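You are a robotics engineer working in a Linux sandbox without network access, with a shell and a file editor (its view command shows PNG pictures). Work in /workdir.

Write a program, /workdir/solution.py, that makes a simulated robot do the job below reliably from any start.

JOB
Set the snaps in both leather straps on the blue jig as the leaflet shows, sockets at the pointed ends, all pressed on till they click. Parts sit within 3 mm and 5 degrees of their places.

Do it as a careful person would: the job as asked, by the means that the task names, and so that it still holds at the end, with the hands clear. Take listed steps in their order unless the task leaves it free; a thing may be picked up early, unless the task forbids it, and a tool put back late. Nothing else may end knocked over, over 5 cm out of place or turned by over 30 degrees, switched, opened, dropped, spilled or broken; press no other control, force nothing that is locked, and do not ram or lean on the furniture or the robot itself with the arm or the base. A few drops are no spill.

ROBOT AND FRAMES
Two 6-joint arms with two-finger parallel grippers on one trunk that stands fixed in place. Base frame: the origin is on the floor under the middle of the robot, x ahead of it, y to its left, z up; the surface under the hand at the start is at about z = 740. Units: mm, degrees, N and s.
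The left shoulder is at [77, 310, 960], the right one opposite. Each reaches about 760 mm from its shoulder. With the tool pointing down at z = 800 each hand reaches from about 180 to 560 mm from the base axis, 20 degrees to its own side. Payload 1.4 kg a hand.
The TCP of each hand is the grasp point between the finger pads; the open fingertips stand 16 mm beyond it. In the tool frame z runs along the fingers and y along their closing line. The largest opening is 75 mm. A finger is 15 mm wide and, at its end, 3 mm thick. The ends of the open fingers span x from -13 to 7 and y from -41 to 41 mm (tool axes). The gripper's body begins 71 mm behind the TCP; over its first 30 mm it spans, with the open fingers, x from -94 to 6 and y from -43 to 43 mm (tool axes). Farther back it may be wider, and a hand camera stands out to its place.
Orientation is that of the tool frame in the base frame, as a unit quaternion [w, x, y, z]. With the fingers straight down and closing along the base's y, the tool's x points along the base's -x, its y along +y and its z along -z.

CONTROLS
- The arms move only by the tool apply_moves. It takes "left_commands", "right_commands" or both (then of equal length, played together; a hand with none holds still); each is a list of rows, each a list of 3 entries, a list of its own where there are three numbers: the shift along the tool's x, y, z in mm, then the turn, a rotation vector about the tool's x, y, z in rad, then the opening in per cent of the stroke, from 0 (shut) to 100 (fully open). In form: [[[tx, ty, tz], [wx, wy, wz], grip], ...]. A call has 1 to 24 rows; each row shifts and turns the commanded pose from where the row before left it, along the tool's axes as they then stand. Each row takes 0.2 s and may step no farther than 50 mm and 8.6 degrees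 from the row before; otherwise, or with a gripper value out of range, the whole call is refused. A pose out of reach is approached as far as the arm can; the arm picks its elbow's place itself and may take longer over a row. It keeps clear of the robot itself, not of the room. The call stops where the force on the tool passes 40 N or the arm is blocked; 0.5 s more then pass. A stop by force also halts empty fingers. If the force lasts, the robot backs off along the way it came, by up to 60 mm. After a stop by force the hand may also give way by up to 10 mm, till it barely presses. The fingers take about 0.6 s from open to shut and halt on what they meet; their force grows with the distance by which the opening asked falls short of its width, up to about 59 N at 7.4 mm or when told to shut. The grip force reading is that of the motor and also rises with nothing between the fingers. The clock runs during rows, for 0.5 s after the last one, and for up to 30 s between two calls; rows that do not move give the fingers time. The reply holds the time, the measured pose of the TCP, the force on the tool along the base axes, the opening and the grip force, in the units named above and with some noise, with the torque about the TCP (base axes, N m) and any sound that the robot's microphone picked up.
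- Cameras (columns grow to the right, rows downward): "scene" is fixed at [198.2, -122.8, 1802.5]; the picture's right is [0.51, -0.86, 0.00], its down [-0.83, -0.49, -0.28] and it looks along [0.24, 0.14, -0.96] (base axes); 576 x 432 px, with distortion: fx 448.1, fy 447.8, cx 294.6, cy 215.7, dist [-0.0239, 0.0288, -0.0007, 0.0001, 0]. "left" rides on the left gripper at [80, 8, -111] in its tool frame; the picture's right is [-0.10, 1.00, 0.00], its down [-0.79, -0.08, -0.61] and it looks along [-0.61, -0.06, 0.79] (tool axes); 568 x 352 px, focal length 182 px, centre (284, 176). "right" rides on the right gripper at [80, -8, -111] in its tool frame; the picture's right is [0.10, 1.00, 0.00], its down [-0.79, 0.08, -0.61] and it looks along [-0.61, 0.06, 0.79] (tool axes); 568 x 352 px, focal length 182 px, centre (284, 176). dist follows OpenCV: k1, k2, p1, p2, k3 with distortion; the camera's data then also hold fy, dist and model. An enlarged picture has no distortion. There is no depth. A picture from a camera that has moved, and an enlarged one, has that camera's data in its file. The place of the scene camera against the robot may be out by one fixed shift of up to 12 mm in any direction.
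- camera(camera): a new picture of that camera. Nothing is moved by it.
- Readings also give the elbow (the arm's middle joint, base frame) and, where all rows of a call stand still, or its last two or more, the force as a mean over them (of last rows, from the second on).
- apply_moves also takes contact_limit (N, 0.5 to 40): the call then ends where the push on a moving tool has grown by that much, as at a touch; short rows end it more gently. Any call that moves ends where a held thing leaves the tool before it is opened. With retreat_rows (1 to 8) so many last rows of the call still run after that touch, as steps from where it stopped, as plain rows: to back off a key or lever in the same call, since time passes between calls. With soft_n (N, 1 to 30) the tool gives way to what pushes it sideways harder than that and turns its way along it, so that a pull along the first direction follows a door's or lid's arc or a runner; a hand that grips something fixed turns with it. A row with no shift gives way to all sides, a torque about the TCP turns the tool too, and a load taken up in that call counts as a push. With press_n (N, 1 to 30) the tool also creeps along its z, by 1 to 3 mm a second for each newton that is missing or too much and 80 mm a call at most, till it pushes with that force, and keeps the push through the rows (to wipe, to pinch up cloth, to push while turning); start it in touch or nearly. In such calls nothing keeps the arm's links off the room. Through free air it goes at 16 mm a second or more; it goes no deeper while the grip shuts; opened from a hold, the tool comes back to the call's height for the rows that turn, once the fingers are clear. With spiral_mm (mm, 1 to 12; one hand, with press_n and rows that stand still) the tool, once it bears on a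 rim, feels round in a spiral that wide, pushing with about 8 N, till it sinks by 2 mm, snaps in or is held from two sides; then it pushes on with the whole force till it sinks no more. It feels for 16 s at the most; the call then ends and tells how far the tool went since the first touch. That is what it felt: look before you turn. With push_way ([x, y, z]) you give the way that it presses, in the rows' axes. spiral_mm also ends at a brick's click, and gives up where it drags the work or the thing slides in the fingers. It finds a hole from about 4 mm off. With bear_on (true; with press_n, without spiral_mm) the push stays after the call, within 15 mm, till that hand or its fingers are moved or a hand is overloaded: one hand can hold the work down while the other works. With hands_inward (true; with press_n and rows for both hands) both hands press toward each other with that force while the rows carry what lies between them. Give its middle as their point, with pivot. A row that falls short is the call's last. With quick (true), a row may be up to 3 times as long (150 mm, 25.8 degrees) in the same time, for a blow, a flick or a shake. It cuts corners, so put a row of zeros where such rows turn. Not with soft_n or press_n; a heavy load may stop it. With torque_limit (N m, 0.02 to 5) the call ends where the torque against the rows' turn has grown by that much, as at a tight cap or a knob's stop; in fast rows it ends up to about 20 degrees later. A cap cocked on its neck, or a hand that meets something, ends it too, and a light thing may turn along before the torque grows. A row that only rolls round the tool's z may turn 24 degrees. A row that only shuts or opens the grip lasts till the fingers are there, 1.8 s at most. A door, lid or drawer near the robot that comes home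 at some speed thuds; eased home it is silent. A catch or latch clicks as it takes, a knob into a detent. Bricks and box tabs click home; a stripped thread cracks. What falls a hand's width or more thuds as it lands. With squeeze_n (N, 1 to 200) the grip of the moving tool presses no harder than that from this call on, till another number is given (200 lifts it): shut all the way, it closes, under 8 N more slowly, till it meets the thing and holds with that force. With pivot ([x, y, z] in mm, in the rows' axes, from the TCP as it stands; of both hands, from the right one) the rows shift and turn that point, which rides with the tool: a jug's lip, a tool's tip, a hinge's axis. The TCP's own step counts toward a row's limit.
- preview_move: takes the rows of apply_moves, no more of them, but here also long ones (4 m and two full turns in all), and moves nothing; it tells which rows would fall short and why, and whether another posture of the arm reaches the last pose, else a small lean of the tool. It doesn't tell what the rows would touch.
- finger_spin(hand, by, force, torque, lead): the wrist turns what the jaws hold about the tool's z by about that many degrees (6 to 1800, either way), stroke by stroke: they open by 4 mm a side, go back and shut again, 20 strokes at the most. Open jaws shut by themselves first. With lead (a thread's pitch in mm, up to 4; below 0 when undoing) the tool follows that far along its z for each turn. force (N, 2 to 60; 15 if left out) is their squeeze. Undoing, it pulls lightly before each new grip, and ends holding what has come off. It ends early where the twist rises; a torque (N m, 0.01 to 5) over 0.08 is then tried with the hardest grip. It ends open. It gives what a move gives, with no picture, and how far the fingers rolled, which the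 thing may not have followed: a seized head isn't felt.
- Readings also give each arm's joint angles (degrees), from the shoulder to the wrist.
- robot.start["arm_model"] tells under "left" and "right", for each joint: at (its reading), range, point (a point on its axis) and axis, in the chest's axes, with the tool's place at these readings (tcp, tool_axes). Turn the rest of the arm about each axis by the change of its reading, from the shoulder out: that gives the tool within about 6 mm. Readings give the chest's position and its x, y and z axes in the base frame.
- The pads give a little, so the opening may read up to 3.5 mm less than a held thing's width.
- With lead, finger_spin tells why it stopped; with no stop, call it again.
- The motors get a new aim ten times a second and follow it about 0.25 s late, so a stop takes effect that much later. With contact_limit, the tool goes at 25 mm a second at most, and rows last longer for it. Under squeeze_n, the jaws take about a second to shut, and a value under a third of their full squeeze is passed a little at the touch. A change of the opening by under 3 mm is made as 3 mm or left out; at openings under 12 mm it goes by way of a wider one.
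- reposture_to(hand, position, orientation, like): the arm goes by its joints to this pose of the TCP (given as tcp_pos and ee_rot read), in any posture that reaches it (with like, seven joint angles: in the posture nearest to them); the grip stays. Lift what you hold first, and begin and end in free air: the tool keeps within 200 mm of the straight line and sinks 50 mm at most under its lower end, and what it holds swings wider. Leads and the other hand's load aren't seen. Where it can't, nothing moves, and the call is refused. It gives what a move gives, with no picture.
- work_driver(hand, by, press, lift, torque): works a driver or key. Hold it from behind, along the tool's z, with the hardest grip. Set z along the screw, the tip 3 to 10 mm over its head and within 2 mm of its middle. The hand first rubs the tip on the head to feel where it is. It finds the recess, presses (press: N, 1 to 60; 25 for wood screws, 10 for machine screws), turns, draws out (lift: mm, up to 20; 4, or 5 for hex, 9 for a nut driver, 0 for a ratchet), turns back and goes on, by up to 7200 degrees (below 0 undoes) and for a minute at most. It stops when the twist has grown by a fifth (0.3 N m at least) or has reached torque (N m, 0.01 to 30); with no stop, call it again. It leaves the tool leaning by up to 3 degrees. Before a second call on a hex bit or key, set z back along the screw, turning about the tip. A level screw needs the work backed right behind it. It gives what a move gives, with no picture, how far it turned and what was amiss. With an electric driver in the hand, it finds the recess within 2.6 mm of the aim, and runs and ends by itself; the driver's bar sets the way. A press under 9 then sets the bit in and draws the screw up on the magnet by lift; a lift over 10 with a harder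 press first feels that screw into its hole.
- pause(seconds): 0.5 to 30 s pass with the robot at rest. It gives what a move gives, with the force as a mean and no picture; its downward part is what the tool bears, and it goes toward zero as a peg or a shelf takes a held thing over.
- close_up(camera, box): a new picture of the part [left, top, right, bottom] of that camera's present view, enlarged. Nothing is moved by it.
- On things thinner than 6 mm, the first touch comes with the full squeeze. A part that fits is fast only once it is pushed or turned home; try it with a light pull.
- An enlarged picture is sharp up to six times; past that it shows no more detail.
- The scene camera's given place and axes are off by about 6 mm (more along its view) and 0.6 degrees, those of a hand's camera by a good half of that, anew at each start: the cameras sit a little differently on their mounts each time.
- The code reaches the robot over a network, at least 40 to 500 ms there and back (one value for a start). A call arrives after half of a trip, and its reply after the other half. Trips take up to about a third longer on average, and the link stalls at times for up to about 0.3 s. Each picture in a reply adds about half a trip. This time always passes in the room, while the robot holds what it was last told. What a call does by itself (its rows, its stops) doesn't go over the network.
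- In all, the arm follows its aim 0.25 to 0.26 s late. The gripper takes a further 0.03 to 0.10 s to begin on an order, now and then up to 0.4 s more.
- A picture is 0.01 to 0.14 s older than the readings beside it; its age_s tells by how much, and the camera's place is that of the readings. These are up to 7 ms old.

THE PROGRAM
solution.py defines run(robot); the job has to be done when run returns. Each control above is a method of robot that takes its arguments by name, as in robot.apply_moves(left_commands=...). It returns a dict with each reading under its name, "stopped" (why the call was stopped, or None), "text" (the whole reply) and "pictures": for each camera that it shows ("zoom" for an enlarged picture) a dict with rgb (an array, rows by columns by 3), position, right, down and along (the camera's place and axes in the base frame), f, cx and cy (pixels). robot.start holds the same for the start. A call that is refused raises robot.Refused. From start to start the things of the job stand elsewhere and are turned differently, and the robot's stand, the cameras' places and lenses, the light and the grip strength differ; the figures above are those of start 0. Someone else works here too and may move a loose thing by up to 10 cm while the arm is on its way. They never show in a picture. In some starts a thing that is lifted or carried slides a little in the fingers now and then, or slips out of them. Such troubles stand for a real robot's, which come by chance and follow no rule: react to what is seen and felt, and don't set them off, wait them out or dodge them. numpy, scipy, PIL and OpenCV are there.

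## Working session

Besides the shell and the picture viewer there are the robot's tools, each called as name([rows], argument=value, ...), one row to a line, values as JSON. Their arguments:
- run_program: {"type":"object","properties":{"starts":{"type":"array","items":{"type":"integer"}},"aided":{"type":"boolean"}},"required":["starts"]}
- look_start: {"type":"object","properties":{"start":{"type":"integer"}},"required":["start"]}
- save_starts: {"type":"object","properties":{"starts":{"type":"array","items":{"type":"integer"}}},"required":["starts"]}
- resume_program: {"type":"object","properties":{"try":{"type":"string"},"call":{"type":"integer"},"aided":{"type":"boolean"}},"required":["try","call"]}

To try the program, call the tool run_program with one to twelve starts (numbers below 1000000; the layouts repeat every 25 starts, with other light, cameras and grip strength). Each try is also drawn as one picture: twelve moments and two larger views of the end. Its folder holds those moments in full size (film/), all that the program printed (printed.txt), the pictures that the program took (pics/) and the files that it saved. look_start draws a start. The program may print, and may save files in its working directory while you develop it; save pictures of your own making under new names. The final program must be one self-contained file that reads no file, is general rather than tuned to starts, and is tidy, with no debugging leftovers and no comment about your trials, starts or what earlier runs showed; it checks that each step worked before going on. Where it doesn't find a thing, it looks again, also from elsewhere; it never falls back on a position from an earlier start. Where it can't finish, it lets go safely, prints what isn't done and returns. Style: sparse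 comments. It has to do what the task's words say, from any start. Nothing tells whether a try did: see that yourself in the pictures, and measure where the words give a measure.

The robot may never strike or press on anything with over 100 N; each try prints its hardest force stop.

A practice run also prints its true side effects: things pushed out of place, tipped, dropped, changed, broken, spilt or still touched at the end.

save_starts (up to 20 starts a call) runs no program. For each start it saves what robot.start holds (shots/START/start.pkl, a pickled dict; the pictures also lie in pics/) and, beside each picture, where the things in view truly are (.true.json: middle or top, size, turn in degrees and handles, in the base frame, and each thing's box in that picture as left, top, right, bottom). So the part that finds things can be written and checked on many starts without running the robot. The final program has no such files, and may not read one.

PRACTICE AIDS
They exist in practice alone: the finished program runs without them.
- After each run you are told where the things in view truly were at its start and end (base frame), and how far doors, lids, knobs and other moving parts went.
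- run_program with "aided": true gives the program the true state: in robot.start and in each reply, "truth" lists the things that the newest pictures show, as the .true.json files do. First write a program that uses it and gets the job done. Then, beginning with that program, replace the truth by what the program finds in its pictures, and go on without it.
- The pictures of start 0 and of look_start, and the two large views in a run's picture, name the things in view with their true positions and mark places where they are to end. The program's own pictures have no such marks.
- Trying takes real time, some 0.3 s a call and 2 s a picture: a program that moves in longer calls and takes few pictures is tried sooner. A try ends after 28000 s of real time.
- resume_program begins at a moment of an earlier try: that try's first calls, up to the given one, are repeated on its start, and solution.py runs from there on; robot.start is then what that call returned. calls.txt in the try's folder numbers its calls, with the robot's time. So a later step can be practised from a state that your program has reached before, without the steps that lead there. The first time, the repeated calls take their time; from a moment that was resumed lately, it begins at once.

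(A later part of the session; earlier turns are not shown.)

```bash
cd /workdir && cat src/a_geometry.py src/b_vision.py
```

```text
"""Sets the snaps in two leather straps on the blue jig, guided by the hand cameras."""
import re
from collections import namedtuple
from functools import cached_property
from itertools import islice, product

import cv2
import numpy as np
from numpy.linalg import norm
from scipy.linalg import block_diag
from scipy.optimize import least_squares
from scipy.spatial.transform import Rotation

UP = np.array([0., 0., 1.])


class Trouble(Exception):
    """The job cannot go on."""


class Setback(Trouble):
    """A step has not worked and may be tried again."""


# ---------------------------------------------------------------- geometry

def vec(*v):
    return np.array(v, float)


def unit(v):
    return np.asarray(v, float) / (norm(v, axis=-1, keepdims=True) + 1e-12)


def spin(w):
    return cv2.Rodrigues(np.asarray(w, float))[0]


def unspin(R):
    return Rotation.from_matrix(R).as_rotvec()


def about(axis, deg):
    c, s = np.cos(np.radians(deg)), np.sin(np.radians(deg))
    i, j = (axis + 1) % 3, (axis + 2) % 3
    R = np.eye(3)
    R[i, i], R[i, j], R[j, i], R[j, j] = c, -s, s, c
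    return R


def wrap(deg):
    return (deg + 180) % 360 - 180


def bearing(v):
    return np.degrees(np.arctan2(v[1], v[0]))


def heading(deg):
    return about(2, deg)[:, 0]


def tipped(R):
    return np.degrees(np.arccos(np.clip(R[2, 2], -1, 1)))


def ranked(plans):
    return [plan for _, plan in sorted(plans, key=lambda plan: -plan[0])]


def cross_matrix(v):
    return np.array([[0, -v[2], v[1]], [v[2], 0, -v[0]], [-v[1], v[0], 0]])


def carried(lever):
    """Turns a twist about one point into the twist about a point that lies lever away."""
    return np.block([[np.eye(3), -cross_matrix(lever)], [np.zeros((3, 3)), np.eye(3)]])


def attitude(toward, lean, cant=0.):
    """Fingers down, leaning toward a bearing; cant tips their closing line."""
    return about(2, toward) @ about(0, cant) @ about(1, -lean) @ np.diag([-1., 1., -1.])


class Pose:
    def __init__(self, p=(0, 0, 0), R=np.eye(3)):
        self.p, self.R = np.array(p, float), R

    def __call__(self, X):
        return np.asarray(X, float) @ self.R.T + self.p

    def __mul__(self, other):
        return Pose(self(other.p), self.R @ other.R)

    def __add__(self, shift):
        return Pose(self.p + shift, self.R)

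    @property
    def inv(self):
        return Pose(-self.p @ self.R, self.R.T)

    @property
    def yaw(self):
        return bearing(self.R[:, 0])

    def nudged(self, twist):
        return Pose(self.p + twist[:3], spin(twist[3:]) @ self.R)

    def turned(self, axis, deg, pivot):
        turn = spin(axis * np.radians(deg))
        return Pose(pivot + turn @ (self.p - pivot), turn @ self.R)

    def twist_to(self, other):
        return np.r_[other.p - self.p, unspin(other.R @ self.R.T)]


def flat(p, yaw):
    return Pose(p, about(2, yaw))


class Linkage:
    """One arm's kinematics. Joints: yaw, shoulder, elbow, pitch, swing, roll, in degrees."""
    SKEW = 13.8
    MOTORS = [0, 1, 3, 4, 5, 6]
    # The front upper edge (x, z) of the robot's body, and balls on the hand that the robot keeps clear of it.
    BODY = vec(143, 857)
    BALLS = vec([0, 0, 16, 40], [0, 0, -30, 52], [-44, 45, -80, 48], [-44, -45, -80, 48], [-94, 0, -75, 60], [100, 0, -115, 18], [-44, 0, -166, 46])

    def __init__(self, model, chest):
        point, axis = np.array(model['point']) + chest, np.array(model['axis'])
        self.base = vec(*point[0][:2], point[1][2])
        self.offset = norm((point[1] - point[0])[:2])
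        wrist = point[5] + axis[5] * ((point[6] - point[5]) @ axis[5])
        self.upper, self.fore = norm(point[3] - point[1]), norm(point[4] - point[3])
        self.link = norm(wrist - point[4])
        self.wrist = np.array(model['tool_axes']) @ (wrist - model['tcp'] - chest)
        q = self.joints(Pose(model['tcp'] + chest, np.transpose(model['tool_axes'])))
        self.signs = np.sign([a @ b for a, (_, b) in zip(axis[self.MOTORS], self.chain(q)[1])])
        self.zero = q - self.signs * np.array(model['at'])[self.MOTORS]

    def angles(self, readings):
        return self.zero + self.signs * np.array(readings)[self.MOTORS]

    def chain(self, q):
        R, p, joints = about(2, q[0]), self.base, [(self.base, UP)]
        p = p + R[:, 0] * self.offset
        for angle, length in zip(q[1:4], (self.upper, self.fore, self.link)):
            joints.append((p, R[:, 1]))
            R = R @ about(1, angle)
            p = p + R[:, 2] * length
        joints.append((p, -R[:, 0]))
        R = R @ about(0, -q[4])
        joints.append((p, R[:, 2]))
        R = R @ about(2, q[5])
        return Pose(p - R @ self.wrist, R), joints

    def pose(self, q):
        return self.chain(q)[0]

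    def jacobian(self, q):
        tool, joints = self.chain(q)
        return np.array([np.r_[cross_matrix(a) @ (tool.p - p), a] for p, a in joints]).T

    def solve(self, tool):
        """The joints for a pose, and how much farther the arm could stretch."""
        w = tool(self.wrist) - self.base
        out = unit([w[0], w[1], 0])
        side, z = vec(-out[1], out[0], 0), tool.R[:, 2]
        d = unit(z - side * (z @ side))
        k = w - d * self.link - out * self.offset
        r, h = k @ out, k[2]
        span = np.hypot(r, h)
        bend = np.arccos(np.clip((span ** 2 - self.upper ** 2 - self.fore ** 2) / (2 * self.upper * self.fore), -1, 1))
        shoulder = np.arctan2(r, h) - np.arctan2(self.fore * np.sin(bend), self.upper + self.fore * np.cos(bend))
        pitch = np.arctan2(d @ out, d[2]) % (2 * np.pi) - shoulder - bend
        x = cross_matrix(side) @ d
        roll = np.arctan2(tool.R[:, 0] @ cross_matrix(z) @ x, tool.R[:, 0] @ x)
        return np.degrees([np.arctan2(w[1], w[0]), shoulder, bend, pitch, np.arcsin(z @ side), roll]), self.upper + self.fore - 2.5 - span

    def joints(self, tool):
        return self.solve(tool)[0]

    def room(self, tool):
        """Least distance from a limit, in mm or in degrees; negative when out of reach."""
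        q, stretch = self.solve(tool)
        gap = norm(np.maximum(tool(self.BALLS[:, :3])[:, ::2] - self.BODY, 0), axis=1) - self.BALLS[:, 3]
        return min(stretch, gap.min() - 8, 155 - q[2], 85 - abs(q[3] - self.SKEW), 85 - abs(q[4]), 116 - abs(q[5]))


# ---------------------------------------------------------------- pictures

class Picture:
    def __init__(self, shot, pose, screens):
        self.rgb = cv2.GaussianBlur(shot['rgb'].astype(np.float32), (0, 0), .7)
        self.f, self.centre, self.pose = shot['f'], vec(shot['cx'], shot['cy']) - .5, pose
        self.free = np.zeros(self.rgb.shape[:2], np.uint8)
        self.free[3:-3, 3:-3] = 1
        self.free = self.without(screens)

    def pixel(self, X):
        d = self.pose.inv(X)
        return self.centre + self.f * d[..., :2] / np.maximum(d[..., 2:], 5.)

    def ray(self, uv):
        return self.pose.R @ vec(*(uv - self.centre) / self.f, 1)

    def on_level(self, uv, z):
        ray = self.ray(uv)
        return self.pose.p + ray * (z - self.pose.p[2]) / ray[2]

    @cached_property
    def slant(self):
        """Direction of the edges at each pixel, as a doubled angle; faint ones count less."""
        gv, gu = np.gradient(np.log(self.rgb + 25), axis=(0, 1))
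        power = cv2.dilate(np.sum(gu ** 2 + gv ** 2, 2), np.ones((3, 3))) + .003
        return np.dstack([np.sum(gu ** 2 - gv ** 2, 2), np.sum(2 * gu * gv, 2)]) / power[..., None]

    def scale(self, X):
        return self.f / max(self.pose.inv(X)[2], 5.)

    def without(self, screens):
        """Mask of what is left in view behind convex bodies, each given by its corners."""
        free = self.free.copy()
        for corners in screens:
            depth = self.pose.inv(corners)[:, 2] - 10
            ahead = depth > 0
            cuts = [a + (b - a) * s / (s - t) for a, s in zip(corners[ahead], depth[ahead]) for b, t in zip(corners[~ahead], depth[~ahead])]
            if ahead.any():
                outline = cv2.convexHull(np.round(self.pixel(np.vstack([corners[ahead], *cuts]))).astype(np.int32))
                cv2.fillConvexPoly(free, outline, 0)
                cv2.polylines(free, [outline], True, 0, 3)
        return free

    def project(self, pose, edges):
        """Those of a thing's edges that show from here: points, pixels, outward directions in the picture, looks."""
        X, face = pose(edges[:, :3]), edges[:, 13]
        uv = self.pixel(X)
        along, out, down = (self.pixel(X + way @ pose.R.T) - uv for way in (.2 * edges[:, 3:6], .2 * edges[:, 6:9], -np.outer(face, UP)))
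        across = unit(along[:, ::-1] * [-1, 1])
        across *= np.sign(np.sum(across * out, 1))[:, None]
        width = np.sum(down * across, 1) * np.sign(face)
        shows = (edges[:, 14] < width) & (width <= edges[:, 15])
        return X[shows], uv[shows], across[shows], edges[shows, 9:13]


def sample(image, uv, how=cv2.INTER_LINEAR):
    grid = uv.reshape(len(uv), -1, 2).astype(np.float32)
    return cv2.remap(image, grid, None, how).reshape(uv.shape[:-1] + image.shape[2:])


def edge_rows(X, along, out, step=(0, 0, 0), thread=False, face=0., over=-np.inf, under=np.inf):
    """Points of an edge or a thread, with direction, outward normal and the step in colour across it.

    An upright face may reach down from the edge (or up, if negative); the edge counts while that face looks over and under so many pixels wide.
    """
    return np.column_stack([np.broadcast_to(c, (len(X), n)) for c, n in
                            ((X, 3), (along, 3), (out, 3), (step, 3), (thread, 1), (face, 1), (over, 1), (under, 1))])


def moved(edges, pose):
    return np.c_[pose(edges[:, :3]), edges[:, 3:6] @ pose.R.T, edges[:, 6:9] @ pose.R.T, edges[:, 9:]]


def circle(centre, radius, count=32, **options):
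    out = np.array([heading(a) for a in (np.arange(count) + .5) * 360 / count])
    return edge_rows(centre + radius * out, np.cross(UP, out), out, **options)


def segment(a, b, **options):
    count = int(norm(b - a) / 4) + 1
    X = a + np.outer((np.arange(count) + .5) / count, b - a)
    return edge_rows(X, unit(b - a), np.cross(unit(b - a), UP), **options)


def polygon(outline, z, **options):
    return np.vstack([segment(vec(*a, z), vec(*b, z), **options) for a, b in zip(outline, np.roll(outline, -1, 0))])


def rectangle(x0, x1, y0, y1):
    return np.array([[x0, y0], [x1, y0], [x1, y1], [x0, y1]], float)


def solid(outline, low, high):
    return np.array([[*p, z] for p in outline for z in (low, high)])


def peaks(profile):
    """For the inner samples of each row: whether it is a peak, and where between the samples that lies."""
    before, here, after = profile[:, :-2], profile[:, 1:-1], profile[:, 2:]
    return (here >= after) & (here > before), np.clip((before - after) / (2 * (before - 2 * here + after) - 1e-9), -1, 1)


def nearest_edges(picture, uv, across, looks, reach):
    """How far across each expected edge the picture shows one, and how clearly: told by colour, placed by brightness."""
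    k = np.arange(-reach - 2.5, reach + 2.6, .5)
    line = uv[:, None] + k[:, None] * across[:, None]
    colour = sum(sample(picture.rgb, line + j * across[:, None, ::-1] * [-1, 1]) for j in (-1, 0, 1)) / 3
    level, step, thread = np.log(colour + 25), looks[:, :3], looks[:, 3:] > 0
    change = np.where(thread[..., None], level[:, 3:-3] - (level[:, :-6] + level[:, 6:]) / 2, level[:, 4:-2] - level[:, 2:-4])
    slope = np.where(step.any(1)[:, None], np.einsum('ijk,ik->ij', change, step), norm(change, axis=2) / 1.7)
    rows, k, strength = np.arange(len(uv)), k[4:-4], slope[:, 1:-1]
    merit = peaks(slope)[0] * (np.minimum(strength, .07) + .1 * strength) * np.exp(-.5 * (k / reach) ** 2)
    best = merit.argmax(1)
    clear = np.clip(strength[rows, best] / .045, 0, 1) * (merit[rows, best] > 0)
    rise = colour[:, 4:-2] ** 1.5 - colour[:, 2:-4] ** 1.5
    light, sense = rise @ [.45, .9, .15], np.sign(step.sum(1))[:, None]
    sharp = np.where(thread, slope, np.where(sense, sense * light, np.hypot(light, rise[..., 0] - rise[..., 2])))
    peak, finer = peaks(sharp)
    near = peak * sharp[:, 1:-1] * np.maximum(1 - ((k - k[best, None]) / 2) ** 2, 0)
    best = near.argmax(1)
    return k[best] + .5 * finer[rows, best], clear * (near[rows, best] > 0)


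# Share is the part of the edges that agree among those that fix the least certain direction; bulk is that among all.
Fit = namedtuple('Fit', 'pose doubt share bulk')


def fit_edges(picture, edges, expected, doubt, screens=(), start=None, slack=0.):
    """The pose that lays a thing's edges on the picture's."""
    free, prior, pose = picture.without(screens), np.linalg.inv(doubt), start or expected
    grain = max(1., (picture.f / 180) ** .5)
    reach = None
    for _ in range(12):
        X, uv, across, looks = picture.project(pose, edges)
        local = picture.pose.inv(X)
        keep = (sample(free, uv, cv2.INTER_NEAREST) > 0) & (local[:, 2] > 40)
        if keep.sum() < 15:
            return Fit(expected, doubt, 0., 0.)
        X, uv, across, looks, local = X[keep], uv[keep], across[keep], looks[keep], local[keep]
        m = np.c_[across, -np.sum(across * local[:, :2], 1) / local[:, 2]] * picture.f / local[:, 2:] @ picture.pose.R.T
        J = np.c_[m, np.cross(X - pose.p, m)]
        if reach is None:
            spread = slack * picture.scale(pose.p) or 2.5 * np.sqrt(np.sum(J @ doubt * J, 1).mean())
            reach = np.clip(spread, 3 * grain, 12 * grain)
        gap, clear = nearest_edges(picture, uv, across, looks, reach)
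        back, shift, weight = pose.twist_to(expected), np.zeros(6), 4 / grain ** 2 / (1 + len(X) / 60)
        for width in (reach, reach / 2, reach / 4):
            w = weight * clear / (1 + ((gap - J @ shift) / width) ** 2)
            known = J.T * w @ J + prior
            shift = np.linalg.solve(known, J.T @ (w * gap) + prior @ back)
        pose, moved = pose.nudged(shift), abs(J @ shift).mean()
        if reach <= 2 * grain and moved < .1:
            break
        reach = max(2 * grain, reach * (.85 if moved > reach / 6 else .55))
    agree = (abs(gap - J @ shift) < .8 * grain) & (clear > .4)
    ways = unit(np.c_[J[:, :2], (J[:, 5] - np.cross(X.mean(0) - pose.p, m)[:, 2]) / 60])
    share = np.linalg.eigvals(np.linalg.solve(ways.T @ ways + np.eye(3), ways[agree].T @ ways[agree] + np.eye(3) / 2)).real.min()
    return Fit(pose, np.linalg.inv(known), share, agree.mean())


def match_shape(picture, edges, pose, reach, free=None):
    """Where in the picture, within reach mm, a small thing's edges fit best, and how well."""
    free = picture.free if free is None else free
    _, uv, across, _ = picture.project(pose, edges)
    keep = sample(free, uv, cv2.INTER_NEAREST) > 0
    if keep.sum() < max(25, len(uv) / 4):
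        return picture.pixel(pose.p), 0.
    uv, across = uv[keep], across[keep]
    span = int(reach * picture.scale(pose.p)) + 2
    low = np.floor(uv.min(0)).astype(int) - 2
    size = np.ceil(uv.max(0)).astype(int) + 3 - low
    window = np.stack(np.meshgrid(*(np.arange(a - span, a + n + span) for a, n in zip(low, size))), -1)
    slant = sample(picture.slant, window, cv2.INTER_NEAREST) * sample(free, window, cv2.INTER_NEAREST)[..., None]
    pattern, corner = np.zeros((size[1], size[0], 2), np.float32), np.floor(uv).astype(int)
    for d in ((0, 0), (0, 1), (1, 0), (1, 1)):
        share = np.prod(1 - abs(corner + d - uv), 1)[:, None]
        np.add.at(pattern, tuple((corner + d - low).T[::-1]),
                  share * np.c_[across[:, 0] ** 2 - across[:, 1] ** 2, 2 * across.prod(1)])
    score = cv2.matchTemplate(slant.astype(np.float32), pattern, cv2.TM_CCORR) / len(uv)
    score = cv2.GaussianBlur(score, (0, 0), .6)
    v, u = np.add(np.unravel_index(score[1:-1, 1:-1].argmax(), np.subtract(score.shape, 2)), 1)
    finer = [np.clip((a - c) / (2 * (a - 2 * b + c) - 1e-9), -1, 1) for a, b, c in (score[v, u - 1:u + 2], score[v - 1:v + 2, u])]
    return picture.pixel(pose.p) + [u - span, v - span] + finer, score[v, u]


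def colour_classes(rgb, seen):
    """Masks of the job's colours in a view from above, with the table taken as grey."""
    level = np.log(rgb + 8)
    tint = level[..., ::2] - level[..., 1:2]
    dull = seen & (norm(tint, axis=2) < .17)
    r, b = np.moveaxis(tint - (np.median(tint[dull], 0) if dull.any() else 0), 2, 0)
    light = np.where(seen, level.mean(2), 0)
    neutral, tan = np.hypot(r, b) < .16, r > .13 - .56 * b
    dark = cv2.morphologyEx(light, cv2.MORPH_CLOSE, np.ones((17, 17))) - light > .33
    classes = dict(blue=(b - r > .37) & (b > .13), red=(r > .2) & (b > -.13), wood=(b < -.22) & ~tan,
                   brown=tan & (b < -.15) & (r > .25), black=neutral & dark, table=neutral & ~dark)
    return {name: (mask & seen).astype(np.float32) for name, mask in classes.items()}


def sweep(picture, shape, level, around, radius, screens=()):
    """Places of a flat thing's colours within radius of a point, best first."""
    cell, half = 3, 52
    ticks = np.arange(-radius // cell - half, radius // cell + half + 1) * cell
    grid = np.dstack([*np.meshgrid(around[0] + ticks, around[1] + ticks), np.full((len(ticks),) * 2, level)])
    uv = picture.pixel(grid)
    seen = (sample(picture.without(screens), uv, cv2.INTER_NEAREST) > 0) & (picture.pose.inv(grid)[..., 2] > 40)
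    classes = colour_classes(sample(picture.rgb, uv), seen)
    scores, yaws = [], range(0, 360, 6)
    for yaw in yaws:
        score = 0
        for name, outline, inside, beside in shape.paint:
            body = np.zeros((2 * half + 1,) * 2, np.float32)
            cv2.fillPoly(body, [np.round(outline @ about(2, yaw)[:2, :2].T / cell + half).astype(np.int32)], 1)
            pattern = inside * body + beside * (cv2.dilate(body, np.ones((9, 9))) - body)
            score = score + cv2.matchTemplate(classes[name], pattern, cv2.TM_CCORR)
        scores.append(score * cell ** 2 / cv2.contourArea(shape.outline.astype(np.float32)))
    places = grid[half:-half, half:-half]
    best, turn = np.max(scores, 0) * (places[..., 0] < shape.farthest), np.argmax(scores, 0)
    while best.max() > .2:
        at = np.unravel_index(best.argmax(), best.shape)
        yield flat(places[at], yaws[turn[at]])
        best[norm(places - places[at], axis=2) < 110] = 0


def dark_tip(picture, X):
    """Middle of the topmost 7 square mm of the dark finger that ends near X."""
    scale = picture.scale(X)
    low = np.maximum(picture.pixel(X) - 10 * scale, 0).astype(int)
    patch = picture.rgb[low[1]:low[1] + int(24 * scale), low[0]:low[0] + int(20 * scale)].mean(2).astype(np.uint8)
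    dark = cv2.threshold(patch, 0, 1, cv2.THRESH_BINARY_INV | cv2.THRESH_OTSU)[1]
    labels = cv2.connectedComponents(dark)[1]
    v, u = np.nonzero(labels == np.bincount(labels.ravel(), dark.ravel()).argmax())
    return low + np.c_[u, v][:int(7 * scale ** 2)].mean(0)
```

```bash
cd /workdir && cat src/c_things.py src/d_belief.py
```

```text
# ---------------------------------------------------------------- the things of the job

TABLE = 740.
HOLES, STANDS = (-85, -43, 43, 85), (-75, -25, 25, 75)
ROWS = {'brass': 24, 'nickel': -30}
POCKET_DEPTH, PEDESTAL, RAILS, LEATHER, STRAP_TOP = 3.6, 8., 14., 3.5, 3.8
GLARE = 1.003  # bright metal looks that much larger than it is
WARM, BRIGHT = vec(1, 0, -1), vec(1, 1, 1) / 3


class Slab:
    """A flat thing; its frame lies in its top face. Its blocks are boxes that the hands keep clear of."""

    def __init__(self, name, outline, height, colour, step, farthest, bevel=0.):
        self.name, self.outline, self.height, self.farthest = name, outline, height, farthest
        creased, contour = height > 5, outline - bevel * np.sign(outline)
        self.edges = np.vstack([polygon(contour, 0, step=step, face=height, under=.7 * creased),
                                polygon(contour, -height, step=step, face=-height, over=3.5 * creased)]
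                               + [polygon(outline, 0, step=-BRIGHT, face=height, over=.7)] * creased)
        self.corners = solid(outline, -height, 0)
        self.blocks = [(self.corners.min(0), self.corners.max(0))]
        self.paint = [(colour, outline, 1, -1), ('table', outline, -.7, 0)]


def jig_shape():
    shape = Slab('jig', rectangle(-135, 135, -59, 59), 15.8, 'blue', WARM, 680)
    fence = [segment(vec(-135 * way, y, z), vec(135 * way, y, z), **looks) for way, y, z, looks in (
        (1, 53.5, 5.5, dict(step=-WARM, face=5.5, under=.7)), (1, 53.5, 0, dict(step=BRIGHT / 3 - WARM, face=-5.5, over=.7)),
        (1, 53.5, 5.5, dict(step=-BRIGHT, face=5.5, over=3.5)), (-1, 59.1, 5.5, dict(step=-WARM, face=21.3, under=.7)),
        (-1, 59.1, 5.5, dict(step=-BRIGHT, face=21.3, over=.7)), (-1, 59.1, 0, dict(step=-WARM, face=-5.5, over=3.5)))]
    x, y, z = shape.edges[:, :3].T
    fenced, labelled = (y > 58.5) & (z == 0), (y < -58.5) & (abs(x) < 48) & (shape.edges[:, 14] > 0)
    shape.edges = np.vstack([shape.edges[~fenced & ~labelled], *fence])
    shape.paint.append(('red', rectangle(-135, 135, 53, 59), 4, 2))
    shape.blocks.append(((-135, 53, 0), (135, 59, 6)))
    return shape


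def board_shape():
    shape = Slab('board', rectangle(-105, 105, -55, 55), 12., 'wood', -WARM, 720, bevel=.5)
    shape.blocks += [((x - 6, y - 6, 0), (x + 6, y + 6, PEDESTAL)) for x in STANDS for y in (-26, 26)]
    return shape


def strap_shape(colour):
    outline = vec([-125.5, -3], [-110, -16], [108, -16], [108, 16], [-110, 16], [-125.5, 3])
    shape = Slab(colour + ' strap', outline, LEATHER, colour, -WARM if colour == 'brown' else BRIGHT, 880)
    seams = [segment(vec(-100, y, 0), vec(100, y, 0), step=BRIGHT, thread=True) for y in (-13.2, 13.2)]
    holes = [circle(vec(x, 0, 0), 2.9, 12) for x in HOLES]
    ends = shape.edges[abs(shape.edges[:, 7]) < .95]
    shape.edges = np.vstack([shape.edges if colour == 'brown' else ends, *seams, *holes])
    return shape


class Turned:
    """A turned part, from its profile (radius, height) up the outside and in to the axis; its frame lies in its foot.

    Tiers (radius, height) are what the hands keep clear of; tilts are those at which it comes to rest.
    """

    def __init__(self, name, profile, tiers=(), tilts=()):
        self.name, self.profile, self.tilts = name, vec(*profile), tilts
        self.radius, self.height = self.profile.max(0)
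        self.rings = np.vstack([circle(z * UP, r, int(12 + 4 * r)) for r, z in profile if r])
        self.corners = self.rings[::4, :3]
        self.middle = UP * np.mean([z for r, z in profile if r == self.radius])
        self.blocks = [((-r, -r, 0), (r, r, z)) for r, z in tiers]

    def resting(self, R, X):
        """The pose in which it lies, so turned, on a surface at X."""
        return Pose(X - R @ self.middle * [1, 1, 0] - (self.corners @ R[2]).min() * UP, R)

    def edges(self, eye):
        """The rings and upright outlines that can be seen from a point in the part's frame."""
        side = unit(np.cross(UP, eye))
        walls = [edge_rows(s * r * side + np.outer(np.arange(z + .3, top, .6), UP), UP, s * side)
                 for (r, z), (above, top) in zip(self.profile, self.profile[1:]) if r == above and top > z + 1 for s in (-1, 1)]
        rows = np.vstack([self.rings, *walls])
        sight = rows[:, None, :3] + np.arange(.4, 16, .4)[:, None] * unit(eye)
        section = np.c_[norm(sight[..., :2], axis=2).ravel(), sight[..., 2].ravel()]
        body = np.zeros((200, 300), np.uint8)
        cv2.fillPoly(body, [np.round(np.vstack([[0, 0], self.profile]) * 10).astype(np.int32)], 1)
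        blocked = sample(cv2.erode(body, np.ones((3, 3))), section.reshape(len(rows), -1, 2) * 10, cv2.INTER_NEAREST)
        return rows[~blocked.any(1)]


JIG = jig_shape()
POCKETS = vec(*product(HOLES, ROWS.values(), [0]))
POCKET, FILLED_POCKET = circle(0, 10.6, 20, step=BRIGHT), circle(0, 10.3, 20, step=-WARM)
BOARD = board_shape()
STRAPS = {'brass': strap_shape('brown'), 'nickel': strap_shape('black')}
STRAP_ENDS = vec([HOLES[0], 0, 0], [HOLES[-1], 0, 0])
# The rails, their crossbar and the leaflet's stand, from the brown strap as it lies on them.
RACK = [((-74, -24.5, -18), (-62, 86, -3.5)), ((54, -24.5, -18), (66, 86, -3.5)), ((-68, 16, -18), (60, 46, -11)),
        ((-300, 90, -18), (300, 300, 40)), ((-300, 110, 40), (300, 300, 300))]
CAP = Turned('cap', [(8.6, 0), (10, 1.15), (10, 2.95), (9.25, 3.85), (7.75, 3.85), (7.4, 3.3), (2.25, 3.3), (2.25, 13), (1.2, 14), (0, 14)],
             [(9, 3.8), (2.2, 14)], (0, 128))
SOCKET = Turned('socket', [(9.5, 0), (9.5, 4.9), (8.45, 6.2), (6.85, 6.2), (6.1, 5.4), (6.1, 1.5), (2.5, 1.5), (2.5, 0)], [(8.5, 6.2)], (0, 90, 180))
STUD = Turned('stud', [(9.5, 0), (9.5, 1.4), (8.9, 2), (5, 2), (5, 4.8), (5.7, 6.2), (4.7, 8), (2.5, 8), (2.5, 0)],
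              [(8.5, 2), (5, 8)], (0, 128, 180))
MOUTH = Turned('pocket', [(10.6, POCKET_DEPTH), (0, POCKET_DEPTH)])
POST = Turned('post', [(2.25, 0), (2.25, 5.8), (1.2, 6.8), (0, 6.8)])


def tumbles(tilts, step):
    """Ways that a turned part may lie."""
    return [about(2, way) @ about(1, tilt) for tilt in tilts
            for way in np.linspace(0, 360, max(1, round(360 / step * np.sin(np.radians(tilt)))), endpoint=False)]


def gripper(opening):
    """Convex bodies that together cover the fingers and the palm, in the tool frame."""
    tip = [(7, -.3, 16.5), (7, 3.3, 16.5), (-6, -.3, 16.5), (-6, 3.3, 16.5), (7, -.3, -14), (7, 10.5, -14), (-28, -.3, -14)]
    root = [(7, -.3, -12), (7, 10, -12), (-26, -.3, -12), (7, -.3, -68), (7, 26, -55), (7, 26, -68), (-94, -.3, -72)]
    fingers = [(vec(*body) + [0, opening / 2, 0]) * [1, side, 1] for body in (tip, root) for side in (-1, 1)]
    return fingers + [solid(rectangle(-94, 8, -45, 45), -120, -63)]


def skin(opening):
    """Points all over the hand, with its camera and its motor, in the tool frame."""
    z = np.r_[-70:0:10, 0:17:4]
    back = np.interp(z, (-70, -14, 16), (-94, -28, -5))
    thick = np.interp(z, (-58, -14, 16), (26, 10.5, 3))
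    fingers = [(x, side * (opening / 2 + t), z) for z, b, t in zip(z, back, thick)
               for x in np.linspace(b, 7, 6) for side in (-1, 1)]
    palm = [(x, y, -71) for x in np.linspace(-94, 6, 8) for y in (-43, -20, 0, 20, 43)]
    return np.vstack([fingers, palm, solid(rectangle(-135, -94, -35, 35), -190, -110), solid(rectangle(65, 100, -25, 25), -130, -100)])


class Obstacles:
    """Boxes, each given by a frame and two corners."""

    def __init__(self, boxes):
        self.R = np.array([frame.R for frame, _, _ in boxes])
        self.low, self.high = (np.array([box[i] + box[0].p @ box[0].R for box in boxes])[:, None] for i in (1, 2))

    def clearance(self, X):
        """Least distance of points from them; negative inside one."""
        Y = X @ self.R
        beyond = np.maximum(self.low - Y, Y - self.high)
        return (norm(np.maximum(beyond, 0), axis=2) + np.minimum(beyond.max(2), 0)).min()


class Thing:
    """Something that lies on the table, rests on another thing or rides in a hand."""

    def __init__(self, shape, pose, base=None, metal=None):
        self.shape, self.metal, self.name = shape, metal, f'{metal} {shape.name}' if metal else shape.name
        self.put(pose, base)

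    def put(self, pose, base=None):
        self.base, self.local, self.astray = base, base.pose.inv * pose if base else pose, False

    @property
    def pose(self):
        return self.base.pose * self.local if self.base else self.local

    @property
    def corners(self):
        return self.pose(self.shape.corners)

    def lose(self):
        self.put(self.pose)
        self.astray = True


# ---------------------------------------------------------------- where the hands truly are

def spread(mm, deg):
    return np.diag(np.r_[np.broadcast_to(mm, 3), np.radians(np.broadcast_to(deg, 3))] ** 2)


class Belief:
    """Kalman filter over the landmarks' poses and each arm's errors: joint offsets, tool offset, a local remainder."""
    LOCAL = spread(2.5, .5)
    RESTING = spread((0, 0, .3), (.04, .04, 0))
    LEANING = spread((0, 0, 8), (5, 5, 0))
    ADRIFT = spread((100, 100, 0), (0, 0, 45))

    def __init__(self):
        self.x, self.P = np.zeros(0), np.zeros((0, 0))
        self.index, self.origin, self.posture = {}, {}, {}

    def enter(self, key, *doubts):
        start = len(self.x)
        self.P = block_diag(self.P, *doubts)
        self.x = np.r_[self.x, np.zeros(len(self.P) - start)]
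        self.index[key] = np.arange(start, len(self.x))

    def add_arm(self, arm):
        self.enter(arm, np.diag(np.radians([.7, 1, 1.5, 2.5, 2.5, 2.5]) ** 2), spread(4, .5), self.LOCAL)
        self.posture[arm] = np.zeros(6)

    def add_landmark(self, thing, level=True):
        self.enter(thing, self.ADRIFT + (self.RESTING if level else self.LEANING))
        self.origin[thing] = thing.pose

    def forget(self, thing):
        self.origin.pop(thing, None)
        self.index.pop(thing, None)

    def nearness(self, arm, q):
        return np.exp(-norm(q - self.posture[arm]) / 30)

    def true_tool(self, arm, read):
        joints, offset, local = self.x[self.index[arm]].reshape(3, 6)
        q = arm.linkage.joints(read)
        tool = arm.linkage.pose(q + np.degrees(joints)) * arm.linkage.pose(q).inv * read * Pose().nudged(offset)
        return tool.nudged(local * self.nearness(arm, q))

    def reading_for(self, arm, tool):
        read = tool
        for _ in range(3):
            read = read.nudged(self.true_tool(arm, read).twist_to(tool))
        return read

    def age(self, arm):
        """Lets the local remainder fade with the way that the arm has gone since the last look."""
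        q, i = arm.joints, self.index[arm][12:]
        keep = min(self.nearness(arm, q), .99)
        self.x[i] *= keep
        self.P[i] *= keep
        self.P[:, i] *= keep
        self.P[np.ix_(i, i)] += (1 - keep ** 2) * self.LOCAL
        self.posture[arm] = q

    def sensitivity(self, arm, thing):
        tool, A = arm.pose, np.zeros((6, len(self.x)))
        errors = np.c_[arm.linkage.jacobian(self.posture[arm]), block_diag(tool.R, tool.R), np.eye(6)]
        A[:, self.index[arm]] = -carried(thing.pose.p - tool.p) @ errors
        if thing in self.index:
            A[:, self.index[thing]] = np.eye(6)
        return A

    def doubt(self, arm, thing):
        A = self.sensitivity(arm, thing)
        return A @ self.P @ A.T

    def unsettle(self, thing):
        self.P[np.ix_(self.index[thing], self.index[thing])] += self.ADRIFT

    def learn(self, arm, thing, seen, doubt):
        """Takes over a landmark's pose as fitted in this arm's picture."""
        before, relative = self.doubt(arm, thing), arm.pose.inv * seen
        gain = self.P @ self.sensitivity(arm, thing).T @ np.linalg.inv(before)
        for _ in range(4):
            self.x += gain @ thing.pose.twist_to(arm.pose * relative)
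            for landmark, origin in self.origin.items():
                landmark.put(origin.nudged(self.x[self.index[landmark]]))
        self.P -= gain @ (before - doubt) @ gain.T
        self.P = (self.P + self.P.T) / 2
```

```bash
cd /workdir && cat src/e_arm.py src/g_job.py src/j_run.py
```

```text
# ---------------------------------------------------------------- one arm

def camera_pose(shot):
    return Pose(shot['position'], Rotation.from_matrix(np.c_[shot['right'], shot['down'], shot['along']]).as_matrix())


class Arm:
    """Keeps three poses apart: aim (commanded), read (from the motors) and pose (where the tool truly is)."""
    STIFFNESS = vec(80, 80, 80, 10, 10, 10) * 1000
    FRICTION = vec(.3, 1., .55, .45, .45, .4)
    SCATTER = vec(.09, .18, .24, .18, .13, .12)
    STROKE = 75.

    def __init__(self, robot, hand, belief):
        self.robot, self.hand, self.belief = robot, hand, belief
        self.side = 1 if hand == 'left' else -1
        self.linkage = Linkage(robot.start['arm_model'][hand], vec(*robot.start['chest position']))
        self.clicks, self.blocked = 0, False
        self.note(robot.start)
        self.aim, self.grip, self.load = self.read, self.STROKE, None
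        shot = robot.start['pictures'][hand]
        self.mount = self.read_mount = self.read.inv * camera_pose(shot)
        self.friction = self.FRICTION
        self.view = vec(*shot['rgb'].shape[1::-1]), vec(shot['cx'], shot['cy']), shot['f']
        belief.add_arm(self)

    def note(self, reply):
        w, x, y, z = reply[self.hand + '_ee_rot']
        self.read = Pose(reply[self.hand + '_tcp_pos'], Rotation.from_quat([x, y, z, w]).as_matrix())
        self.opening, self.angles = reply[self.hand + '_gripper_width'], self.linkage.angles(reply[self.hand + '_joint angles'])
        self.listen(reply)

    def listen(self, reply):
        self.clicks += bool(re.search('heard:.*(snap|click)', reply['text']))

    @property
    def pose(self):
        return self.belief.true_tool(self, self.read)

    @property
    def joints(self):
        return self.linkage.joints(self.read)

    @property
    def corners(self):
        return [self.pose(body) for body in gripper(self.opening)]

    def joints_for(self, pose):
        return self.linkage.joints(self.belief.reading_for(self, pose))

    def room(self, pose):
        return self.linkage.room(self.belief.reading_for(self, pose))

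    def outward(self, X):
        return bearing(X - self.linkage.base)

    def distance(self, X):
        return norm((X - self.linkage.base)[:2])

    def drawn_in(self, aim, margin=1.):
        """The pose, brought toward the shoulder as far as it takes to reach it."""
        for _ in range(200):
            if self.linkage.solve(aim)[1] > margin:
                break
            aim = aim + unit(vec(*(self.linkage.base - aim.p)[:2], 0))
        return aim

    def send(self, aims, **options):
        """Runs through these commanded poses; False if the arm stopped on the way."""
        rows, at = [], self.aim
        for aim in aims:
            way = at.twist_to(aim)
            count = int(max(norm(way[:3]) / 49, np.degrees(norm(way[3:])) / 8.5)) + 1
            for _ in range(count):
                rows.append([*(way.reshape(2, 3) / count @ at.R).tolist(), self.grip / self.STROKE * 100])
                at = at.nudged(way / count)
        for i in range(0, len(rows), 24):
            reply = self.robot.apply_moves(**{self.hand + '_commands': rows[i:i + 24]}, **options)
            self.note(reply)
            stopped = reply['stopped'] or 'out of reach' in reply['text']
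            if stopped:
                break
        self.aim, self.blocked = self.read if stopped else at, bool(reply['stopped'])
        if self.load and 'left the tool' in str(stopped):
            self.send([self.aim] * 3)
        if self.load and not self.clicks and self.opening < 1.2:
            lost, self.load = self.load, None
            lost.lose()
            raise Setback(f'the {lost.name} has slipped out')
        return not stopped

    def hold(self, thing, pose):
        self.belief.forget(thing)
        thing.put(pose, self)
        self.load, self.clicks = thing, 0

    def set_grip(self, opening, **options):
        self.grip = float(np.clip(opening, 0, self.STROKE))
        self.send([self.aim], **options)

    def route(self, start, goal):
        a, b = self.linkage.joints(start), self.linkage.joints(goal)
        count = int(max(abs(b - a).max() / 6, norm(goal.p - start.p) / 35)) + 1
        poses = [self.linkage.pose(a + (b - a) * k / count) for k in range(1, count)]
        floor = min(start.p[2], goal.p[2])
        return [self.drawn_in(p + max(floor - p.p[2], 0) * UP) for p in poses] + [goal]

    def travel(self, goal):
        """Goes through free air, by its joints."""
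        goal = self.drawn_in(self.belief.reading_for(self, goal))
        for _ in range(3):
            if self.send(self.route(self.aim, goal)):
                return
        raise Trouble(f'the {self.hand} arm does not get through')

    def nudge(self, turn, free=True, pace=.7):
        """Turns the joints: the command leads each past its friction, then falls back so that it rests."""
        start, turn = self.angles, turn * (abs(turn) > .04)
        lead, count = np.sign(turn) * self.friction, min(int(abs(turn[:3]).max() / pace) + 2, 12)
        steps = [start + lead * min(k / 2, 1) + turn * min(k / count, 1) for k in range(1, count + 3)]
        steps += [start + turn + lead * share for share in (.5, 0, 0)]
        if self.send([self.drawn_in(self.linkage.pose(q), -1.5) for q in steps]) and free:
            miss = np.clip(self.angles - self.linkage.joints(self.aim), -2 * self.SCATTER, 2 * self.SCATTER)
            self.aim = self.linkage.pose(self.angles - miss / 2)
            self.friction = np.clip(self.friction - .15 * miss * np.sign(turn), .5 * self.FRICTION, 1.6 * self.FRICTION)

    def shift(self, way, **options):
        self.nudge(self.linkage.joints(self.drawn_in(self.read + way)) - self.joints, **options)

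    def rise(self, height):
        """Goes up until the TCP is this high."""
        if height > self.pose.p[2] + 4:
            self.shift((height - self.pose.p[2]) * UP, pace=1.5)

    def leverage(self, q, point):
        """Twist of a point in the tool's frame for a degree of each joint."""
        return np.radians(carried(self.linkage.pose(q).R @ point) @ self.linkage.jacobian(q))

    @property
    def tip(self):
        return self.load.local.p if self.load else vec(0, 0, 16)

    def settle(self, goal, mm, deg=2.5, slack=0., ease=1., tries=20):
        """Works the soft joints onto a pose, moving no more of them than needed; slack is allowed along the shoulder's arc.

        Tells how many nudges it took.
        """
        target, axes = self.joints_for(goal), (goal * self.load.local).R if self.load else np.eye(3)
        effect = block_diag(axes.T, axes.T) @ self.leverage(target, self.tip)
        arc = effect[:, 1] / effect[2, 1]
        effect = np.linalg.solve(np.linalg.cholesky(spread(mm, deg) + slack ** 2 * np.outer(arc, arc)), effect)
        noise = (norm(effect, axis=0) * self.SCATTER) ** 2
        for done in range(tries):
            miss = effect @ (target - self.joints)
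            if norm(miss) < (1 + done / 15 if done else ease):
                return done
            plans = []
            for chosen in product((0, 1), repeat=6):
                turn = np.linalg.pinv(effect * chosen) @ miss
                left = norm(miss - effect @ turn)
                plans.append(((left > .75, left ** 2 + .15 * noise @ chosen), turn))
            self.nudge(min(plans, key=lambda plan: plan[0])[1])
            if self.blocked:
                raise Setback(f'the {self.hand} hand is blocked')
        return tries

    def over(self, goal, height):
        """The pose from which the shoulder alone lets the tool down onto the goal."""
        q = self.joints_for(goal)
        back = q + np.eye(6)[1] * height / self.leverage(q, self.tip)[2, 1]
        return self.belief.true_tool(self, self.linkage.pose(back))

    def dip(self, depth):
        """Sinks by the shoulder alone, which adds no scatter to the side; it bears lightly on what it meets."""
        self.nudge(-np.eye(6)[1] * depth / self.leverage(self.joints, self.tip)[2, 1], free=False, pace=.4)

    def push(self, rest, way, forces):
        """Winds up the joints from these angles so that the tip pushes one way with one force after another."""
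        wind = np.degrees(np.degrees(self.leverage(rest, self.tip)[:3]).T @ way / self.STIFFNESS)
        self.send([self.linkage.pose(rest + wind * force) for force in forces])

    def relax(self):
        for _ in range(2):
            self.send([self.aim.nudged(self.aim.twist_to(self.read) / 2), self.read])

    def picture(self, zoom=1., at=None):
        if zoom == 1:
            reply = self.robot.camera(camera=self.hand)
        else:
            (size, centre, f), d = self.view, (self.pose * self.mount).inv(at)
            middle = np.clip(centre + f * d[:2] / max(d[2], 5), size / zoom / 2, size - size / zoom / 2)
            box = np.r_[middle - size / zoom / 2, middle + size / zoom / 2]
            reply = self.robot.close_up(camera=self.hand, box=box.round(1).tolist())
        self.listen(reply)
        shot = reply['pictures'][self.hand if zoom == 1 else 'zoom']
        self.read = camera_pose(shot) * self.read_mount.inv
        self.angles = self.joints
        return Picture(shot, self.pose * self.mount, self.corners)

    def calibrate(self):
        """Finds where the camera sits against the fingers, from their tips at two openings over bare table."""
        marks = []
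        for opening in (self.STROKE, 35):
            self.set_grip(opening)
            picture = self.picture(4., self.pose([5, 0, 14]))
            picture.pose = self.mount
            for side in (-1, 1):
                tip = vec(5.3, side * (self.opening / 2 + 1.73), 15.5)
                marks.append((picture, tip, dark_tip(picture, tip)))

        def misfit(twist):
            for picture, _, _ in marks:
                picture.pose = self.mount.nudged(twist)
            gaps = [(picture.pixel(tip) - uv) / .3 for picture, tip, uv in marks]
            return np.r_[np.ravel(gaps), twist / [3, 3, 3, .006, .006, .006]]

        fit = least_squares(misfit, np.zeros(6), x_scale=[1, 1, 1, .005, .005, .005])
        if abs(fit.fun).max() < 4:
            self.mount = self.mount.nudged(fit.x)
            return True
        return False


# ---------------------------------------------------------------- getting about

CARRY = TABLE + 75
# Places to look from: back from a thing, above it, and the hand's turn.
VANTAGES = (20, 130, 0), (30, 210, 0), (0, 170, 55), (0, 170, -55), (110, 240, 0)


class Worker:
    def __init__(self, robot):
        self.scene = Scene(robot)
        self.arms, self.active, self.searches = self.scene.arms, None, 0

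    def park(self, arm):
        arm.rise(CARRY + 20)
        arm.travel(Pose((250, 380 * arm.side, 880), attitude(20 * arm.side, 0)))

    def take_up(self, arm):
        """Lets this arm work, with the other one out of its way."""
        if self.active not in (None, arm):
            self.park(self.active)
        self.active = arm

    def nearest(self, X):
        return min(self.arms, key=lambda arm: arm.distance(X))

    def handy(self, X):
        return self.active if self.active.distance(X) < 450 else self.nearest(X)

    def fly(self, arm, goal):
        self.take_up(arm)
        arm.rise(CARRY)
        arm.travel(goal + max(CARRY - goal.p[2], 0) * UP)

    def overlook(self, arm, X, back=60., height=130., turn=0.):
        """Brings the hand to where its camera sees a point clear of the fingers."""
        toward = arm.outward(X)
        lean = 5 if turn else np.clip((arm.distance(X) - 440) / 6, 10, 35)
        self.fly(arm, Pose(X - heading(toward) * back + height * UP, attitude(toward + turn, lean)))

    def locate(self, arm, thing):
        """Looks for a landmark from one place after another."""
        for vantage in VANTAGES:
            self.overlook(arm, thing.pose.p, *vantage)
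            picture = self.scene.look(arm, thing, 'seek')
            if picture:
                return picture
        if thing in self.scene.loose:
            self.scene.belief.forget(thing)
            thing.lose()
            raise Setback(f'the {thing.name} is not where it was')
        raise Trouble(f'the {thing.name} is not found')

    def hover(self, arm, thing, goal):
        """Brings the hand to a pose that depends on a landmark, and makes sure that this is still where it was."""
        care = 'seek'
        for _ in range(4):
            self.fly(arm, goal())
            picture = self.scene.look(arm, thing, care)
            if picture and norm((goal().p - arm.pose.p)[:2]) < 30:
                return picture
            if not picture:
                self.locate(arm, thing)
            if arm.room(goal()) < -25:
                break
            care = 'track'
        raise Setback(f'the {arm.hand} hand does not get to its place')

    def check(self, arm, thing):
        picture = self.scene.look(arm, thing)
        if not picture:
            raise Setback(f'the {thing.name} is not where it was')
        if arm.load and isinstance(arm.load.shape, Slab):
            self.scene.fit_held(arm, picture)
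        return picture

    def close_in(self, arm, thing, goal, mm, closer=None, **options):
        """Settles on a pose that depends on a landmark, and on what a closer look adds, till a new look agrees."""
        arm.settle(goal(), np.maximum(mm, 1.8) if closer else mm, **options)
        for looks in range(7):
            picture = self.check(arm, thing)
            if closer:
                closer()
            if not arm.settle(goal(), mm, ease=1.3 + .3 * looks, **options):
                return picture
        raise Setback(f'the {arm.hand} hand does not come to rest')

    def survey(self):
        scene = self.scene
        for arm in self.arms:
            self.park(arm)
        for arm in self.arms:
            for x, y, z, lean in ((250, 340, 900, -10), (250, 340, 845, 0), (230, 260, 870, 8), (260, 200, 830, -8), (240, 300, 930, -14)):
                arm.travel(Pose((x, y * arm.side, z), attitude(10 * arm.side, lean)))
                if arm.calibrate():
                    break
            else:
                raise Trouble(f'the {arm.hand} fingertips are not seen')
        for x, y, toward, lean in ((330, 230, -12, 28), (330, 350, 15, 25), (380, 90, -25, 22)):
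            for arm in self.arms:
                self.take_up(arm)
                arm.grip = 20
                arm.travel(Pose((x, y * arm.side, 990), attitude(toward * arm.side, lean)))
                picture = scene.look(arm)
                scene.jig = scene.jig or next(scene.discover(arm, picture, JIG, vec(480, 0, TABLE + JIG.height), 400), None)
                scene.boards += scene.discover(arm, picture, BOARD, vec(480, 0, TABLE + BOARD.height), 520)
            if scene.jig and len(scene.boards) >= 2:
                break
        else:
            raise Trouble('the jig and the two boards with the parts are not all found')
        stocks = []
        for board in sorted(scene.boards, key=lambda board: board.pose.p[1]):
            arm = self.nearest(board.pose.p)
            self.locate(arm, board)
            stocks.append(scene.stock(arm, board))
        for metal, (_, parts) in zip(('nickel', 'brass'), sorted(stocks, key=lambda stock: stock[0])):
            scene.parts += [Thing(part.shape, part.pose, part.base, metal) for part in parts]
        self.find_straps()

    def find_straps(self):
        scene, level = self.scene, TABLE + RAILS + LEATHER
        for y in (0, -110, 110, -220, 220):
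            around = vec(660, y, level)
            arm = self.nearest(around)
            self.overlook(arm, around, 90, 170)
            picture = scene.look(arm)
            for metal, shape in STRAPS.items():
                if metal not in scene.straps and (metal == 'brass' or 'brass' in scene.straps):
                    near = (around, 220) if metal == 'brass' else (scene.straps['brass'].pose([0, 64, 0]), 30)
                    for strap in islice(scene.discover(arm, picture, shape, *near, least=.45), 1):
                        scene.straps[metal] = strap
            if len(scene.straps) == 2:
                scene.rack = scene.straps['brass'].pose
                return
        raise Trouble('the straps are not found')


# ---------------------------------------------------------------- the job

class Job(Layer):
    def steps(self):
        """What the leaflet shows, in its order."""
        caps = [(metal, CAP, (x, y, -POCKET_DEPTH)) for metal, y in ROWS.items() for x in HOLES]
        straps = [(metal, STRAPS[metal], (0, y, STRAP_TOP)) for metal, y in ROWS.items()]
        tops = [(metal, SOCKET if x < 0 else STUD, (x, y, STRAP_TOP)) for metal, y in ROWS.items() for x in HOLES]
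        return caps + straps + tops

    def do(self, metal, shape, seat):
        scene, seat = self.scene, vec(*seat)
        if shape is STRAPS[metal]:
            return self.set_strap(scene.straps[metal], Pose(seat))
        spare = [part for part in scene.parts if part.metal == metal and part.shape is shape and part.base is not scene.jig]
        self.set_part(min(spare, key=lambda part: norm(part.pose.p - scene.jig.pose(seat))), seat)
```

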